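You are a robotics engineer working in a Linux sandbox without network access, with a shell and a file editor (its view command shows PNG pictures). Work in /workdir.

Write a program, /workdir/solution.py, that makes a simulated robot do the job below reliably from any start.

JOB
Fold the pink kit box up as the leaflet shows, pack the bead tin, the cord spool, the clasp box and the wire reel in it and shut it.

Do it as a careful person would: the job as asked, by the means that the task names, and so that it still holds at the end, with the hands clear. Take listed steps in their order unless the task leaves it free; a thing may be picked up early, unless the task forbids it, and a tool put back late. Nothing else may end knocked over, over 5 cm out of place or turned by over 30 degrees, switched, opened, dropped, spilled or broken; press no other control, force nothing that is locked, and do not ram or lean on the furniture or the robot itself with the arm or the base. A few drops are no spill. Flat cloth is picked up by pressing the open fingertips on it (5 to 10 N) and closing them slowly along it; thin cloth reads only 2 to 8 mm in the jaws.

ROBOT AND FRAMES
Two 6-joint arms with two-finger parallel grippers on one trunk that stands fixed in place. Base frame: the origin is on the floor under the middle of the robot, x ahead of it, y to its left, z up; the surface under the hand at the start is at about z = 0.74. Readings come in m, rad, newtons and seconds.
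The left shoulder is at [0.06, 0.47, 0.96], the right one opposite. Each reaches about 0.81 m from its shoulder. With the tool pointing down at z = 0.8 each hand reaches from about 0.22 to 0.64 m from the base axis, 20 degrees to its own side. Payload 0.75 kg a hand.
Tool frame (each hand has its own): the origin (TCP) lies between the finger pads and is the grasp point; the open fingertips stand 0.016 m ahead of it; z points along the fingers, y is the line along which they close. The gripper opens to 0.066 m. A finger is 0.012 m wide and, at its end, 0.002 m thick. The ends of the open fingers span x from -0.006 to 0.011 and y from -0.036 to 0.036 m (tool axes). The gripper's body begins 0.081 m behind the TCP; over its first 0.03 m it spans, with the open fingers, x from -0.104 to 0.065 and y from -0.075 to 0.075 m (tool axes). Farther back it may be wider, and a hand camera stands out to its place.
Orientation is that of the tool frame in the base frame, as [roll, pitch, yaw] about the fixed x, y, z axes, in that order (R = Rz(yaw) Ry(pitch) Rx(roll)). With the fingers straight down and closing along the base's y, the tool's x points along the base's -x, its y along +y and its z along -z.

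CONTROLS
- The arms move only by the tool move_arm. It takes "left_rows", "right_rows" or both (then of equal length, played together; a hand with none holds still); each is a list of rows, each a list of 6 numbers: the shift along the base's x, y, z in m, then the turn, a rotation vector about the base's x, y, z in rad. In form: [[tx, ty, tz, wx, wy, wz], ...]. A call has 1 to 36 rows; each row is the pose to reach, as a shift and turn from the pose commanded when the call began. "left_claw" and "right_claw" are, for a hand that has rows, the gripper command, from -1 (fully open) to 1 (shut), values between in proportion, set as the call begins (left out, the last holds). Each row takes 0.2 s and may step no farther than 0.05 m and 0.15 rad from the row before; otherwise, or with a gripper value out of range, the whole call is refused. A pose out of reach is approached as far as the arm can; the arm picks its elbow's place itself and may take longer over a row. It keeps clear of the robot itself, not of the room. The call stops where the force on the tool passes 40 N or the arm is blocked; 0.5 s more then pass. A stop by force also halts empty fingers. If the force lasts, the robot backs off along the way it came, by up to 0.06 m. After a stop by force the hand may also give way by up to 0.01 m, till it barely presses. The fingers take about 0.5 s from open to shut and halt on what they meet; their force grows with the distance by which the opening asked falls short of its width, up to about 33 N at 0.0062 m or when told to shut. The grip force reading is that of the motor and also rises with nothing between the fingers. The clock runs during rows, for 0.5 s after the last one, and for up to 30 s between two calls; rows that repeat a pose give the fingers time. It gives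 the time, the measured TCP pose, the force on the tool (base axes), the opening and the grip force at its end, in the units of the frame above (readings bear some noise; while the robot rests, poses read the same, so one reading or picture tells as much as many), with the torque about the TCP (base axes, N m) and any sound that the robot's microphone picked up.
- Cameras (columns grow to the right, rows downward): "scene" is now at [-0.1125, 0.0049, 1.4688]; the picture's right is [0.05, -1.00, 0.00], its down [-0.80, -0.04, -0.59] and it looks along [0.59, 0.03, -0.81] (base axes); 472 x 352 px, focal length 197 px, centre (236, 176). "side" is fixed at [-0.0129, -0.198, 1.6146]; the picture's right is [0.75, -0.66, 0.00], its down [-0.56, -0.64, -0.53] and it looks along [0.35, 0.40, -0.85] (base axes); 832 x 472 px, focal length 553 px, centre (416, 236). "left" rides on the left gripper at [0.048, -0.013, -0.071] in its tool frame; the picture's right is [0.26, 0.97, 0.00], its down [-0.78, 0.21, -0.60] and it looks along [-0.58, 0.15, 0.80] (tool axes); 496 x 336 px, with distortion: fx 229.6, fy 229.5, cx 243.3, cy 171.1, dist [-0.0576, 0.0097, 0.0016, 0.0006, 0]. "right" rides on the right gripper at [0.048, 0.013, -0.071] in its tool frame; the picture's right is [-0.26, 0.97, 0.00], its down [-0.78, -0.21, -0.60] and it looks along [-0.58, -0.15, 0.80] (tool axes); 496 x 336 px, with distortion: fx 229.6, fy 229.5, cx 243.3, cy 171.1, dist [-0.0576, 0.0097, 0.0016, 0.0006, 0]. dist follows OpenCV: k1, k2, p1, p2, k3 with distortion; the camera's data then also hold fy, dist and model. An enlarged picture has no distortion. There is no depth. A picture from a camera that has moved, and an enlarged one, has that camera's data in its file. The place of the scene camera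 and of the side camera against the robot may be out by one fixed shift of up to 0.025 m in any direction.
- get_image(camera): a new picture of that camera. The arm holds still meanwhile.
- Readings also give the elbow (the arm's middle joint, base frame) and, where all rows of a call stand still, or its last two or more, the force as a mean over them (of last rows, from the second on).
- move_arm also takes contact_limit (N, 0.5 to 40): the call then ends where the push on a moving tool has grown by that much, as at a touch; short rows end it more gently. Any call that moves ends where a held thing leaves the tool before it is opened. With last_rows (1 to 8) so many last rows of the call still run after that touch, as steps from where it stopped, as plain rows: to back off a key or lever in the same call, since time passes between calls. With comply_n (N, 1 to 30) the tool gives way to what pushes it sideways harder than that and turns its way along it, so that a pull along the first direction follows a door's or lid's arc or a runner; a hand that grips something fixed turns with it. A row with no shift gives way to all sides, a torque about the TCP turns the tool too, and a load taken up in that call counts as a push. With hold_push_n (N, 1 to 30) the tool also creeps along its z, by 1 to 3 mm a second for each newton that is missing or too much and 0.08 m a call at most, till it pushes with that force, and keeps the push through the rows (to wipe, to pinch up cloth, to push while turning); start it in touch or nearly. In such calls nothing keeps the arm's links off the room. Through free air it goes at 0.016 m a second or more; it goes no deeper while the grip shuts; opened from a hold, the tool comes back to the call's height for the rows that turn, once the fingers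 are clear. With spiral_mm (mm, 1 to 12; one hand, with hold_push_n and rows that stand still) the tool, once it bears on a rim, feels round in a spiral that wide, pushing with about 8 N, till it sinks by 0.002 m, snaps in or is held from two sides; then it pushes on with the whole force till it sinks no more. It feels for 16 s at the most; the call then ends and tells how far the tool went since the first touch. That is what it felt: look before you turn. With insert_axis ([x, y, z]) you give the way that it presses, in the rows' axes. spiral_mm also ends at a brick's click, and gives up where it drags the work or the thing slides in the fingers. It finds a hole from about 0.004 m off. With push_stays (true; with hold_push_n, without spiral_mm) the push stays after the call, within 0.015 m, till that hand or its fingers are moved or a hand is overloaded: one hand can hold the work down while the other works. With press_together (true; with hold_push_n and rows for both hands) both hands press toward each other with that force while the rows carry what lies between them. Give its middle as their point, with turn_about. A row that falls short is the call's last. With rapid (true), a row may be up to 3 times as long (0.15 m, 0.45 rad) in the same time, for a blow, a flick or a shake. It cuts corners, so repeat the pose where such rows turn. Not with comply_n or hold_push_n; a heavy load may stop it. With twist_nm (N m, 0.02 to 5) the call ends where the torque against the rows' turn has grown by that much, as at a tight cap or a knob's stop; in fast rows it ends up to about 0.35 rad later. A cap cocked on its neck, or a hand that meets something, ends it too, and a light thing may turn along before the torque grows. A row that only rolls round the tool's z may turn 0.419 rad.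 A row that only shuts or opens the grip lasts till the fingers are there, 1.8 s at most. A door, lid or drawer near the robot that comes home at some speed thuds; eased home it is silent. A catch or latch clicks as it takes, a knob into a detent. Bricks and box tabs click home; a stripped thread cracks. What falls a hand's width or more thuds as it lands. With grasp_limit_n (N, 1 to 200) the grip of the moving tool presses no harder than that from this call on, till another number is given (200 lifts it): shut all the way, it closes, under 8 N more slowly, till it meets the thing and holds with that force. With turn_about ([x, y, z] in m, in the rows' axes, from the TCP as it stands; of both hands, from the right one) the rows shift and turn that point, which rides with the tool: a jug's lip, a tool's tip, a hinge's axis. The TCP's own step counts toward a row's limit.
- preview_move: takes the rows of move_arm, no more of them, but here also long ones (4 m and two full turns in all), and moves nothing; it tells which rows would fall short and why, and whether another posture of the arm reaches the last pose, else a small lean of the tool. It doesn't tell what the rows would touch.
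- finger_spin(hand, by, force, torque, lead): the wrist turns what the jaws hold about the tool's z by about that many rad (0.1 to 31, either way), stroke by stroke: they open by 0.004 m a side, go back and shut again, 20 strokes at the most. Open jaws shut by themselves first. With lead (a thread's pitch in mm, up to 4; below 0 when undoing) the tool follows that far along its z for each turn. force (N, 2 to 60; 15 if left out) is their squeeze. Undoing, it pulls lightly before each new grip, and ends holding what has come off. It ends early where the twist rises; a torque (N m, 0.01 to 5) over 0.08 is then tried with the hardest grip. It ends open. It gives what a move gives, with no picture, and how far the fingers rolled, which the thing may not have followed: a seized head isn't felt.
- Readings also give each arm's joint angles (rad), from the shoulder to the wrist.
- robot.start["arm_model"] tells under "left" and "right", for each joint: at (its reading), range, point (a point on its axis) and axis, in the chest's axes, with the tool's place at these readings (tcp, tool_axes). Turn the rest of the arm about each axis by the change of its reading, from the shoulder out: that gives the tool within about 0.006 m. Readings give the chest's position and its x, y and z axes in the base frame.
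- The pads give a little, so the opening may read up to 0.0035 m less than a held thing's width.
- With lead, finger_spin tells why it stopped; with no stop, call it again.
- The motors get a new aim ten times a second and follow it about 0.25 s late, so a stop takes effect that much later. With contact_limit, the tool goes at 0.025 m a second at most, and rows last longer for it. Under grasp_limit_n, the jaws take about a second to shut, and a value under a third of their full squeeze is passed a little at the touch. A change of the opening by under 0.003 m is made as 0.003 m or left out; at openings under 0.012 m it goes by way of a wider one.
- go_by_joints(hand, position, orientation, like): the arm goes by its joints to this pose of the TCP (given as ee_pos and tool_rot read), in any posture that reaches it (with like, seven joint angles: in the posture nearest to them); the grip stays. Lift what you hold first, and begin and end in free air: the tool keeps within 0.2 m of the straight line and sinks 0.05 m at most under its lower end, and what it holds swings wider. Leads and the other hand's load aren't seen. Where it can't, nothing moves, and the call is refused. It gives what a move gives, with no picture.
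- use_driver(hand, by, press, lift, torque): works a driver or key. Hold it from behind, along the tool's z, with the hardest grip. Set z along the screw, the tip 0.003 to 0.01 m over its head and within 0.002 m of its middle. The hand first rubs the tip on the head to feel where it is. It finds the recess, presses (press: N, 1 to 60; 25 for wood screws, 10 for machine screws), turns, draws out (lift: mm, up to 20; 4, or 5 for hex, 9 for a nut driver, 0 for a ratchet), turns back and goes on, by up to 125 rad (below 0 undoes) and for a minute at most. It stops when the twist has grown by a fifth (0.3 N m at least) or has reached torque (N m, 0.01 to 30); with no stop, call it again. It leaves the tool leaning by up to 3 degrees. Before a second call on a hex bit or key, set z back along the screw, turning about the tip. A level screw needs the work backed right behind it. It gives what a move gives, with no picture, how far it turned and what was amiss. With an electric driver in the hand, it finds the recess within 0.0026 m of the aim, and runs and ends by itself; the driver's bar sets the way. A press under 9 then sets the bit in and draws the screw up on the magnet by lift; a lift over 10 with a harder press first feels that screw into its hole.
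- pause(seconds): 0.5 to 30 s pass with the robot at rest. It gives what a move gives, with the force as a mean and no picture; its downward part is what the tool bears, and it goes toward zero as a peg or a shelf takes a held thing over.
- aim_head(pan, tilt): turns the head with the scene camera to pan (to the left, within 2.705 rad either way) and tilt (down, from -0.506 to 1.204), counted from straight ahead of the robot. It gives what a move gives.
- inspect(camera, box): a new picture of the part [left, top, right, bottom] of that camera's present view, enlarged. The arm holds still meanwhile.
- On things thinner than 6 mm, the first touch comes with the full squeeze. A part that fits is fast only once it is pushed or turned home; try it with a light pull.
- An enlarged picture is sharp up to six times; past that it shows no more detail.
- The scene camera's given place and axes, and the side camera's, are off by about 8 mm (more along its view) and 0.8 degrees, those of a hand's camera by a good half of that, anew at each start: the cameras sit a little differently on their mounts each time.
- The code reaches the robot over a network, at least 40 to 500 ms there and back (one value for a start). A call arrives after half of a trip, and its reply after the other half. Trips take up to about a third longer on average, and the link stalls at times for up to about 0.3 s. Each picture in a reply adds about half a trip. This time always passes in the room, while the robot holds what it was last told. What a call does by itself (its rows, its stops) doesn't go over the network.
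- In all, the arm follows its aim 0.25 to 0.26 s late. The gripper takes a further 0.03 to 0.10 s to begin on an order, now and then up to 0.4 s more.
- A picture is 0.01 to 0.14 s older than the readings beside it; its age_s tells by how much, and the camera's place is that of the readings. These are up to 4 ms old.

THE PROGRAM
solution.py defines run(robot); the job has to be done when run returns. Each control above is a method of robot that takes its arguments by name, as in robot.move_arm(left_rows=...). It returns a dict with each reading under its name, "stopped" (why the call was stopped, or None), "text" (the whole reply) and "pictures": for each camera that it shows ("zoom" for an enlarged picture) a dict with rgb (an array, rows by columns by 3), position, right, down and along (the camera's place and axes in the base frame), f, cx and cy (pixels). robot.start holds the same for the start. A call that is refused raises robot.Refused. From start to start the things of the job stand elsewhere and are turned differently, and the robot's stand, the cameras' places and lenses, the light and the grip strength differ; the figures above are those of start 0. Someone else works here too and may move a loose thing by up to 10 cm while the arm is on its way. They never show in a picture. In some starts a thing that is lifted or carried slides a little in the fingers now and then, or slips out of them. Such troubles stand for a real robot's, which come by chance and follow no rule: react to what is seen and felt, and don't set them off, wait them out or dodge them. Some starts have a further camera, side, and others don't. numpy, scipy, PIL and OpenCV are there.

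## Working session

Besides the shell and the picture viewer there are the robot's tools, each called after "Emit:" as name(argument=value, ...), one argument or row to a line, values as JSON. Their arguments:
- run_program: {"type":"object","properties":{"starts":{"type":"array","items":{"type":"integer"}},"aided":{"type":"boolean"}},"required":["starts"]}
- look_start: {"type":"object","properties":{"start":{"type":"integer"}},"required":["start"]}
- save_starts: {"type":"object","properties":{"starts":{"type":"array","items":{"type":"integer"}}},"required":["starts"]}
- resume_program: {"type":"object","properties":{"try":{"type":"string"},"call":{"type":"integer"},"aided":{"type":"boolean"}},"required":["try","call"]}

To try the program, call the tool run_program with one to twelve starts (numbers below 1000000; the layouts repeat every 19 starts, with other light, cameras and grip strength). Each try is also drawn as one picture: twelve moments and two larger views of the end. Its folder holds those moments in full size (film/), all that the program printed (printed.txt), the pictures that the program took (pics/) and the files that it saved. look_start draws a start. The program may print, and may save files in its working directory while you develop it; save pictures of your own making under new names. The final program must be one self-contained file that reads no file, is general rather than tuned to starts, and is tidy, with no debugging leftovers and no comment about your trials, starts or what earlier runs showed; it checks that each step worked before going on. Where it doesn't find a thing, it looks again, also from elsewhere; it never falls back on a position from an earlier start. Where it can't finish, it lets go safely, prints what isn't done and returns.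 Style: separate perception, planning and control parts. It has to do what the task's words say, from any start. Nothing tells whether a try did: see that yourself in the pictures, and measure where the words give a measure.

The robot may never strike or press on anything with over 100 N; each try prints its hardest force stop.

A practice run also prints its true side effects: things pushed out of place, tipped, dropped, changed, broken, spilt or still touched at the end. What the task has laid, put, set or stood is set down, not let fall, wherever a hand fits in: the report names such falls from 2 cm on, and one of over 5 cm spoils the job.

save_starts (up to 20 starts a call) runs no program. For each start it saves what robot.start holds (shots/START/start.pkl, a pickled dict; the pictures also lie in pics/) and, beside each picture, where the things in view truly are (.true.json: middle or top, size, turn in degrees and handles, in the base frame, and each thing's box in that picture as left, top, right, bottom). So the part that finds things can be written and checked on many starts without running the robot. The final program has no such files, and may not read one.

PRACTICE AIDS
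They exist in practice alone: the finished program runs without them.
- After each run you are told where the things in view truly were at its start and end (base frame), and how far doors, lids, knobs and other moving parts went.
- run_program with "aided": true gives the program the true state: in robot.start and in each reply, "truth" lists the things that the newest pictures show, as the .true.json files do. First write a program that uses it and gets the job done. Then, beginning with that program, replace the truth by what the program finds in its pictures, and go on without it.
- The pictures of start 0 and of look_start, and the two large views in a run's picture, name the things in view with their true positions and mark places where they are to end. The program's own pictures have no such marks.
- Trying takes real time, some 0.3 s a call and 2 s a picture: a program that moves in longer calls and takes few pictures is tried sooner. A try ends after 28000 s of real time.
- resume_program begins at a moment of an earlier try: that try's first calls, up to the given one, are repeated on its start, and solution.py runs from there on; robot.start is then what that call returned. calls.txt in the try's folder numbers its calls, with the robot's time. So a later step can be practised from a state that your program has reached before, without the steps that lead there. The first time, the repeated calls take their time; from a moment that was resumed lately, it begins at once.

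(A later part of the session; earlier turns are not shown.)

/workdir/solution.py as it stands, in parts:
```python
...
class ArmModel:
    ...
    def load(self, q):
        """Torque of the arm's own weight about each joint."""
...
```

```bash
cd /workdir; cat dev/x.py; ls runs; ls runs/023_start4 runs/025_start4; cat runs/023_start4/out.txt | cut -c1-220 | head -80; ls start0/pics shots/0 shots/0/pics
```

```text
def main(robot):
    body,box=restore(robot)
    L=body.arms['left'];H=body.arms['right']
    unpress(body,'left');press(body,'left',box.at(0,55,3),tool(box,30,-90,180),18)
    def w(y,z,t):
        R=tool(box,t,90,180);return Way(box.at(-10,y,z)-R@[0,-0.02,0],R)
    def arc(a,r=36): t=45;a*=DEG;return w(-84-r*np.cos(a)-1.5*np.sin(a),3+r*np.sin(a)-1.5*np.cos(a),t)
    def ang(tag):
        body.look([box.at(x,y,20) for x in(-40,40) for y in(-140,-40)]);log(tag,robot.truth['right side']['now'],box.local(H.pose.tip+H.pose.rotation@[0,-0.02,0]),H.force)
    def sweep(a0,a): body.follow({'right':[arc(k) for k in np.linspace(a0,a,int(abs(a-a0)/8)+2)[1:]]})
    sweep(80,45);ang('rel')
    for a,hold in((140,0),(150,0),(160,0),(170,0),(180,0),(180,5),(180,20),(180,30)):
        sweep(45,a);ang(a)
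        if hold: robot.pause(seconds=hold)
        sweep(a,45);ang('rel')
    robot.pause(seconds=30);ang('later');robot.pause(seconds=30);ang('later')
    go(body,'right',w(-125,70,45))
    checkpoint('folded',(body,box),robot)
    p=np.array([0.457,-0.268,0.75]);R=tool(box,0,0,180)
    go(body,'right',Way(p+0.08*EZ,R),gap=0);press(body,'right',p,R,12)
    a=H.pose._replace(force=-12*EZ);b=a._replace(tip=a.tip+[0,-0.04,0],force=-12*EZ-5*EY)
    body.follow({'right':line(H.model,a,b,0.005)});log(H.pose.tip-p,H.force)
    unpress(body,'right',0.08)
    robot.get_image(camera='side');log(robot.truth['goods board'])
002_start6
003_start6
004_start4
005_start4
006_start12
006_start4
007_start4
008_start4
009_start31
009_start4
010_start4
011_start4
012_start4
013_start4
014_start4
015_start4
016_start4
017_start4
018_start4
019_start4
020_start4
021_start4
022_start4
023_start4
024_start4
025_start4
runs/023_start4:
calls.txt
ck_folded.pkl
ck_held.pkl
film
film.png
out.txt
pics
printed.txt
solution.py

runs/025_start4:
calls.txt
ck_folded.pkl
film
film.png
out.txt
pics
printed.txt
solution.py
under [93 t211] lfe=1 ls=1 [0.375, -0.009, 0.749] 4.0 tilt 4 ('l', array([-128.8,  106.2,   54.8]), array([ 0.4,  0.1, -3.1])) ('r', array([  -8.7, -108.1,   20.9]), array([-2.4, -1.6,  1.5]))
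press [ 2.2 -0.5  1. ] [-1.6  1.3 10.9]
held [97 t218] lfe=1 ls=1 rs=13 [0.376, -0.009, 0.743] 4.0 tilt 1 ('l', array([2.2, 9.4, 5. ]), array([-1.5,  1.4, 10.9])) ('r', array([  -8.5, -108. ,   19.8]), array([-1.5, -2. , -1.9]))
CHECKPOINT held call 99
30 [101 t222] lfe=1 ls=1 rs=23 [0.376, -0.009, 0.742] 4.0 tilt 0 ('l', array([2.3, 9.4, 4.5]), array([-1.5,  1.7, 12.8])) ('r', array([ -10.4, -109. ,   28.9]), array([ 1.9,  0.8, -9.1]))
     [ -10.4 -123.1   14.8] [ 0.8 -9.1 -1.   0.2  0.2  0. ]
rel [103 t224] lfe=1 ls=1 rs=12 [0.376, -0.009, 0.741] 4.0 tilt 0 ('l', array([2.4, 9.6, 3.8]), array([-1.1,  0.4,  9.8])) ('r', array([ -11.8, -112.7,   18.4]), array([-1.3,  0.6,  2.6]))
60 [105 t227] lfe=1 ls=1 rs=46 [0.377, -0.009, 0.741] 4.0 tilt 0 ('l', array([2.6, 9.6, 3.8]), array([-1.2,  0.9, 11.7])) ('r', array([ -10.9, -100.3,   42.2]), array([-0.9, -4.7, -6.1]))
     [ -10.9 -114.4   28. ] [ 1.4 -7.8 -5.8  1.1 -0.  -0. ]
rel [107 t230] lfe=1 ls=1 rs=22 [0.377, -0.008, 0.741] 4.0 tilt 0 ('l', array([2.8, 9.9, 3.7]), array([-1.2,  0.2, 10.4])) ('r', array([ -12.8, -110.8,   20.8]), array([ 0.2, -0. ,  1.7]))
90 [109 t234] lfe=1 ls=1 rs=78 [0.378, -0.008, 0.741] 4.0 tilt 0 ('l', array([ 3.7, 10. ,  3.6]), array([-2. ,  1.5, 11.2])) ('r', array([ -8.2, -82.5,  50.2]), array([-4.5, -6.6,  1.9]))
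     [ -8.2 -96.6  36. ] [ 1.8  3.3 -7.1  0.3 -0.1  0.1]
rel [111 t236] lfe=1 ls=1 rs=42 [0.378, -0.008, 0.741] 4.0 tilt 0 ('l', array([ 3.7, 10. ,  3.6]), array([-0.7,  1.8, 10.1])) ('r', array([ -10.9, -102.7,   40. ]), array([1.8, 0.8, 2.6]))
110 [113 t240] lfe=1 ls=1 rs=99 [0.378, -0.008, 0.741] 4.0 tilt 0 ('l', array([ 3.7, 10. ,  3.6]), array([-1.8,  1.3, 11.4])) ('r', array([ -6.4, -69.5,  51.1]), array([-3.5, -7.1,  3.1]))
     [ -6.4 -83.7  36.9] [ 2.   5.4 -6.8  0.5 -0.3  0.2]
rel [115 t242] lfe=1 ls=1 rs=58 [0.378, -0.008, 0.741] 4.0 tilt 0 ('l', array([ 3.7, 10. ,  3.6]), array([-1.1,  1.2, 11.4])) ('r', array([-10.3, -94.6,  47.6]), array([ 2.1,  2.1, -0.4]))
130 [117 t246] lfe=1 ls=1 rs=124 [0.378, -0.008, 0.741] 4.0 tilt 0 ('l', array([ 3.8, 10. ,  3.6]), array([-1.3,  1.5, 10.7])) ('r', array([ -4.3, -55.6,  46.8]), array([-2.2, -7.1,  4.5]))
     [ -4.3 -69.8  32.6] [ 2.   4.5 -3.1  0.7 -1.   0. ]
rel [119 t248] lfe=1 ls=1 rs=79 [0.378, -0.008, 0.741] 4.0 tilt 0 ('l', array([ 3.8, 10. ,  3.6]), array([-2.2,  1.5, 10.9])) ('r', array([ -8.8, -82.2,  53.7]), array([ 5.2,  2.6, -3.2]))
later [121 t270] lfe=1 ls=1 rs=78 [0.378, -0.008, 0.741] 4.0 tilt 0 ('l', array([ 3.8, 10. ,  3.6]), array([-2.2,  1.5, 10.9])) ('r', array([ -8.8, -82.2,  53.7]), array([ 5.2,  2.6, -3.2]))
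CHECKPOINT folded call 122
shots/0:
pics
start.pkl

shots/0/pics:
000_left.json
000_left.png
000_left.true.json
000_right.json
000_right.png
000_right.true.json
000_scene.json
000_scene.png
000_scene.true.json
000_side.json
000_side.png
000_side.true.json

start0/pics:
000_left.json
000_left.png
000_right.json
000_right.png
000_scene.json
000_scene.png
000_side.json
000_side.png
```

View /workdir/start0/pics/000_side.png

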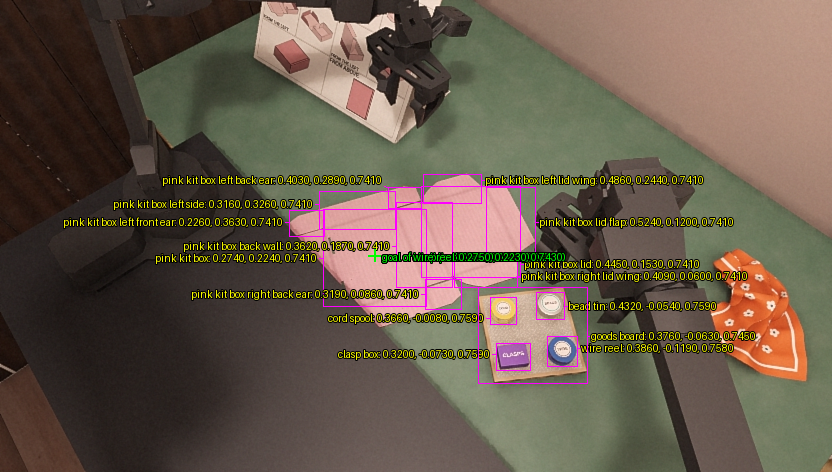

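```bash
cd /workdir
python3 - <<'E'
import json
for t in json.load(open('/workdir/shots/4/pics/000_scene.true.json')): print(t)
E
sed -n 1,12p runs/023_start4/calls.txt | cut -c1-200; grep -n "def main" -A22 runs/022_start4/solution.py | cut -c1-240
```

```text
time_s
things
1 2.9 s go_by_joints
2 4.5 s go_by_joints
3 5.9 s aim_head
4 6.3 s get_image
5 7.4 s inspect
6 8.0 s inspect
7 16.3 s move_arm
8 16.7 s get_image
9 23.3 s move_arm
10 23.7 s get_image
11 27.1 s move_arm
12 27.5 s get_image
664:def main(robot):
665-    body,box=restore(robot)
666-    L=body.arms['left'];H=body.arms['right']
667-    go(body,'left',Way(L.pose.tip+0.05*EZ,L.pose.rotation),PARK['left'])
668-    unpress(body,'right')
669-    press(body,'right',box.at(30,0,2),tool(box,15,50,-130),4,gap=0.066)
670-    new=Box(0.395,0.02,0);z=box.local(H.pose.tip)[2]
671-    a=Way(box.at(30,0,z),tool(box,15,50,-130),-4*EZ);b=Way(new.at(30,0,z),tool(new,15,50,-130),-4*EZ)
672-    d=unit(b.tip-a.tip)*2.4
673-    path=[w._replace(force=w.force+d) for w in line(H.model,a,b,0.008)]
674-    for k in range(0,len(path),4):
675-        body.follow({'right':path[k:k+4]});log((H.pose.tip-path[k:k+4][-1].tip)/MM,H.force,resid(H))
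676-    unpress(body,'right');go(body,'right',PARK['right'])
677-    v=View(robot.get_image(camera='scene')['pictures']['scene']);v.axes,v.position=body.scene.axes,body.scene.position
678-    box=locate_flat(body,find_blank(v))
679-    checkpoint('moved',(body,box),robot)
680-    R=tool(box,0,0,180)
681-    g=0.046
682-    go(body,'left',Way(box.at(-127,88.3+23,25),R),gap=g);go(body,'left',Way(box.at(-127,88.3+23,6),R),step=0.004)
683-    def see(tag): micro(body,'left',[0.003,0.0,0.0165],0.028);log(tag,box.local(L.pose.tip),L.force,L.gap,robot.state())
684-    see('above')
685-    go(body,'left',Way(box.at(-127,88.3+23,0),R,-3*EZ),step=0.002);see('down')
686-    w=L.pose._replace(force=-3*EZ)
```

```bash
cd /workdir; python3 - <<'E'
import json
for t in json.load(open('/workdir/shots/4/pics/000_scene.true.json'))['things']:
    t.pop('box',None); print(str(t)[:330])
E
grep -n "def main" -A32 runs/022_start4/solution.py | tail -9| cut -c1-240; grep -n "def main" -A14 runs/023_start4/solution.py | cut -c1-240; tail -12 runs/022_start4/out.txt | cut -c1-200
```

```text
{'name': 'pink kit box', 'centre': [0.353, -0.049, 0.741], 'size': [0.173, 0.143, 0.003], 'yaw': -80.0, 'tilt': 0, 'foot_top_z': [0.74, 0.743]}
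{'name': 'bead tin', 'centre': [0.499, -0.306, 0.759], 'size': [0.044, 0.044, 0.018], 'yaw': -88.0, 'tilt': 0, 'foot_top_z': [0.75, 0.768]}
{'name': 'pink kit box inside', 'top': [0.354, -0.048, 0.743], 'size': [0.146, 0.106], 'yaw': -80.0}
{'name': 'cord spool', 'centre': [0.495, -0.226, 0.759], 'size': [0.04, 0.04, 0.018], 'yaw': -88.0, 'tilt': 0, 'foot_top_z': [0.75, 0.768]}
{'name': 'clasp box', 'centre': [0.415, -0.229, 0.759], 'size': [0.046, 0.034, 0.018], 'yaw': -88.0, 'tilt': 0, 'foot_top_z': [0.75, 0.768]}
{'name': 'wire reel', 'centre': [0.419, -0.309, 0.758], 'size': [0.044, 0.044, 0.017], 'yaw': -88.0, 'tilt': 0, 'foot_top_z': [0.75, 0.767]}
{'name': 'goods board', 'centre': [0.457, -0.268, 0.745], 'size': [0.15, 0.15, 0.01], 'yaw': -88.0, 'tilt': 0, 'foot_top_z': [0.74, 0.75]}
{'name': 'pink kit box left front ear', 'centre': [0.237, 0.043, 0.741], 'handles': [[0.217, 0.029, 0.741]], 'moves': 'turns', 'axis': [-0.18, 0.98, 0.0], 'pivot': [0.266, 0.049, 0.741], 'now': -0.0, 'shut_open': [90.0, 0.0]}
{'name': 'pink kit box left side', 'centre': [0.333, 0.06, 0.741], 'moves': 'turns', 'axis': [0.98, 0.18, 0.0], 'pivot': [0.337, 0.037, 0.741], 'now': 0.0, 'shut_open': [90.0, 0.0]}
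{'name': 'pink kit box front wall', 'centre': [0.259, -0.065, 0.741], 'moves': 'turns', 'axis': [-0.18, 0.98, 0.0], 'pivot': [0.282, -0.061, 0.741], 'now': -0.0, 'shut_open': [90.0, 0.0]}
{'name': 'pink kit box wall top', 'centre': [0.232, -0.07, 0.741], 'moves': 'turns', 'axis': [-0.18, 0.98, 0.0], 'pivot': [0.236, -0.069, 0.741], 'now': -0.0, 'shut_open': [90.0, 0.0]}
{'name': 'pink kit box inner wall', 'centre': [0.206, -0.075, 0.741], 'handles': [[0.191, -0.077, 0.741]], 'moves': 'turns', 'axis': [-0.18, 0.98, 0.0], 'pivot': [0.229, -0.071, 0.741], 'now': -0.0, 'shut_open': [90.0, 0.0]}
{'name': 'pink kit box left back ear', 'centre': [0.426, 0.076, 0.741], 'handles': [[0.448, 0.07, 0.741]], 'moves': 'turns', 'axis': [0.18, -0.98, 0.0], 'pivot': [0.4, 0.072, 0.741], 'now': 0.0, 'shut_open': [90.0, 0.0]}
{'name': 'pink kit box back wall', 'centre': [0.446, -0.032, 0.741], 'moves': 'turns', 'axis': [0.18, -0.98, 0.0], 'pivot': [0.423, -0.036, 0.741], 'now': -0.0, 'shut_open': [90.0, 0.0]}
{'name': 'pink kit box right front ear', 'centre': [0.276, -0.174, 0.741], 'handles': [[0.253, -0.174, 0.741]], 'moves': 'turns', 'axis': [-0.18, 0.98, 0.0], 'pivot': [0.305, -0.17, 0.741], 'now': -0.0, 'shut_open': [90.0, 0.0]}
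{'name': 'pink kit box right side', 'centre': [0.372, -0.157, 0.741], 'moves': 'turns', 'axis': [-0.98, -0.18, 0.0], 'pivot': [0.368, -0.134, 0.741], 'now': 0.0, 'shut_open': [90.0, 0.0]}
685-    go(body,'left',Way(box.at(-127,88.3+23,0),R,-3*EZ),step=0.002);see('down')
686-    w=L.pose._replace(force=-3*EZ)
687-    body.follow({'left':[w]*5},{'left':0},grasp_limit_n=10);see('shut')
688-    go(body,'left',Way(w.tip+0.03*EZ,R),step=0.004);see('up')
689-    snap(body,box,'end',True)
690-    checkpoint('up',(body,box),robot)
691-    log({k:v['centre'] for k,v in robot.truth.items()})
692-
693-STATE='eJzsvQd4FOf1vu2auMXdRqgh0ZvE9gLCCzY2RYBL4hLbIIQQiCpQAVHUexfSqvfeUG/0BUQVTYATpzgNXEjsuMUlTmzznee8s5JsdmmWY77f9fc113p25t3Z1e6ce555zjkvYXdkPp56C/8XbByb9HMPD69V/h4exqQ7nvRdstGYdNvyJcaEn5VMv3v866FJty4xYtCdfr6LfQNoFcP9126k4e5P+Cfd4em32
664:def main(robot):
665-    body,box=restore(robot)
666-    L=body.arms['left'];H=body.arms['right']
667-    box=Box(box.x-0.0025,box.y-0.0055,box.yaw-3*DEG)
668-    R=tool(box,45,90,180);off=R@[0,-0.02,0]
669-    def w(y,z): return Way(box.at(-10,y,z)-off,R)
670-    def arc(a,r=38): a*=DEG;return w(-86.5-r*np.cos(a)-1.5*np.sin(a),3+r*np.sin(a)-1.5*np.cos(a))
671-    go(body,'right',w(-150,40),gap=0.04);go(body,'right',w(-145,7),w(-122,7),step=0.008)
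672-    p=L.pose;go(body,'left',Way(p.tip-0.022*EZ,p.rotation),step=0.006)
673-    body.follow({'left':[L.pose]*3},{'left':0.04},grasp_limit_n=200);go(body,'left',Way(p.tip+0.02*EZ,p.rotation))
674-    snap(body,box,'under')
675-    press(body,'left',box.at(0,10,4),tool(box,25,-90,180),16)
676-    snap(body,box,'held',True)
677-    checkpoint('held',(body,box),robot)
678-    a0=8
up [-126.1  109.    33.2] [ 0.1  0.  -4.3] 0.0329 [84 t196] lfe=2 [0.375, -0.006, 0.76] 4.0 tilt 4
end [85 t196] lfe=2 [0.376, -0.006, 0.76] 4.0 tilt 4 ('l', array([-126.1,  109. ,   33.2]), array([ 0.1, -0. , -4.3]))
CHECKPOINT up call 87
Traceback (most recent call last):
  File "solution.py", line 599, in run
    try: main(Spy(robot))
         ~~~~^^^^^^^^^^^^
  File "solution.py", line 691, in main
    log({k:v['centre'] for k,v in robot.truth.items()})
           ~^^^^^^^^^^
KeyError: 'centre'
```

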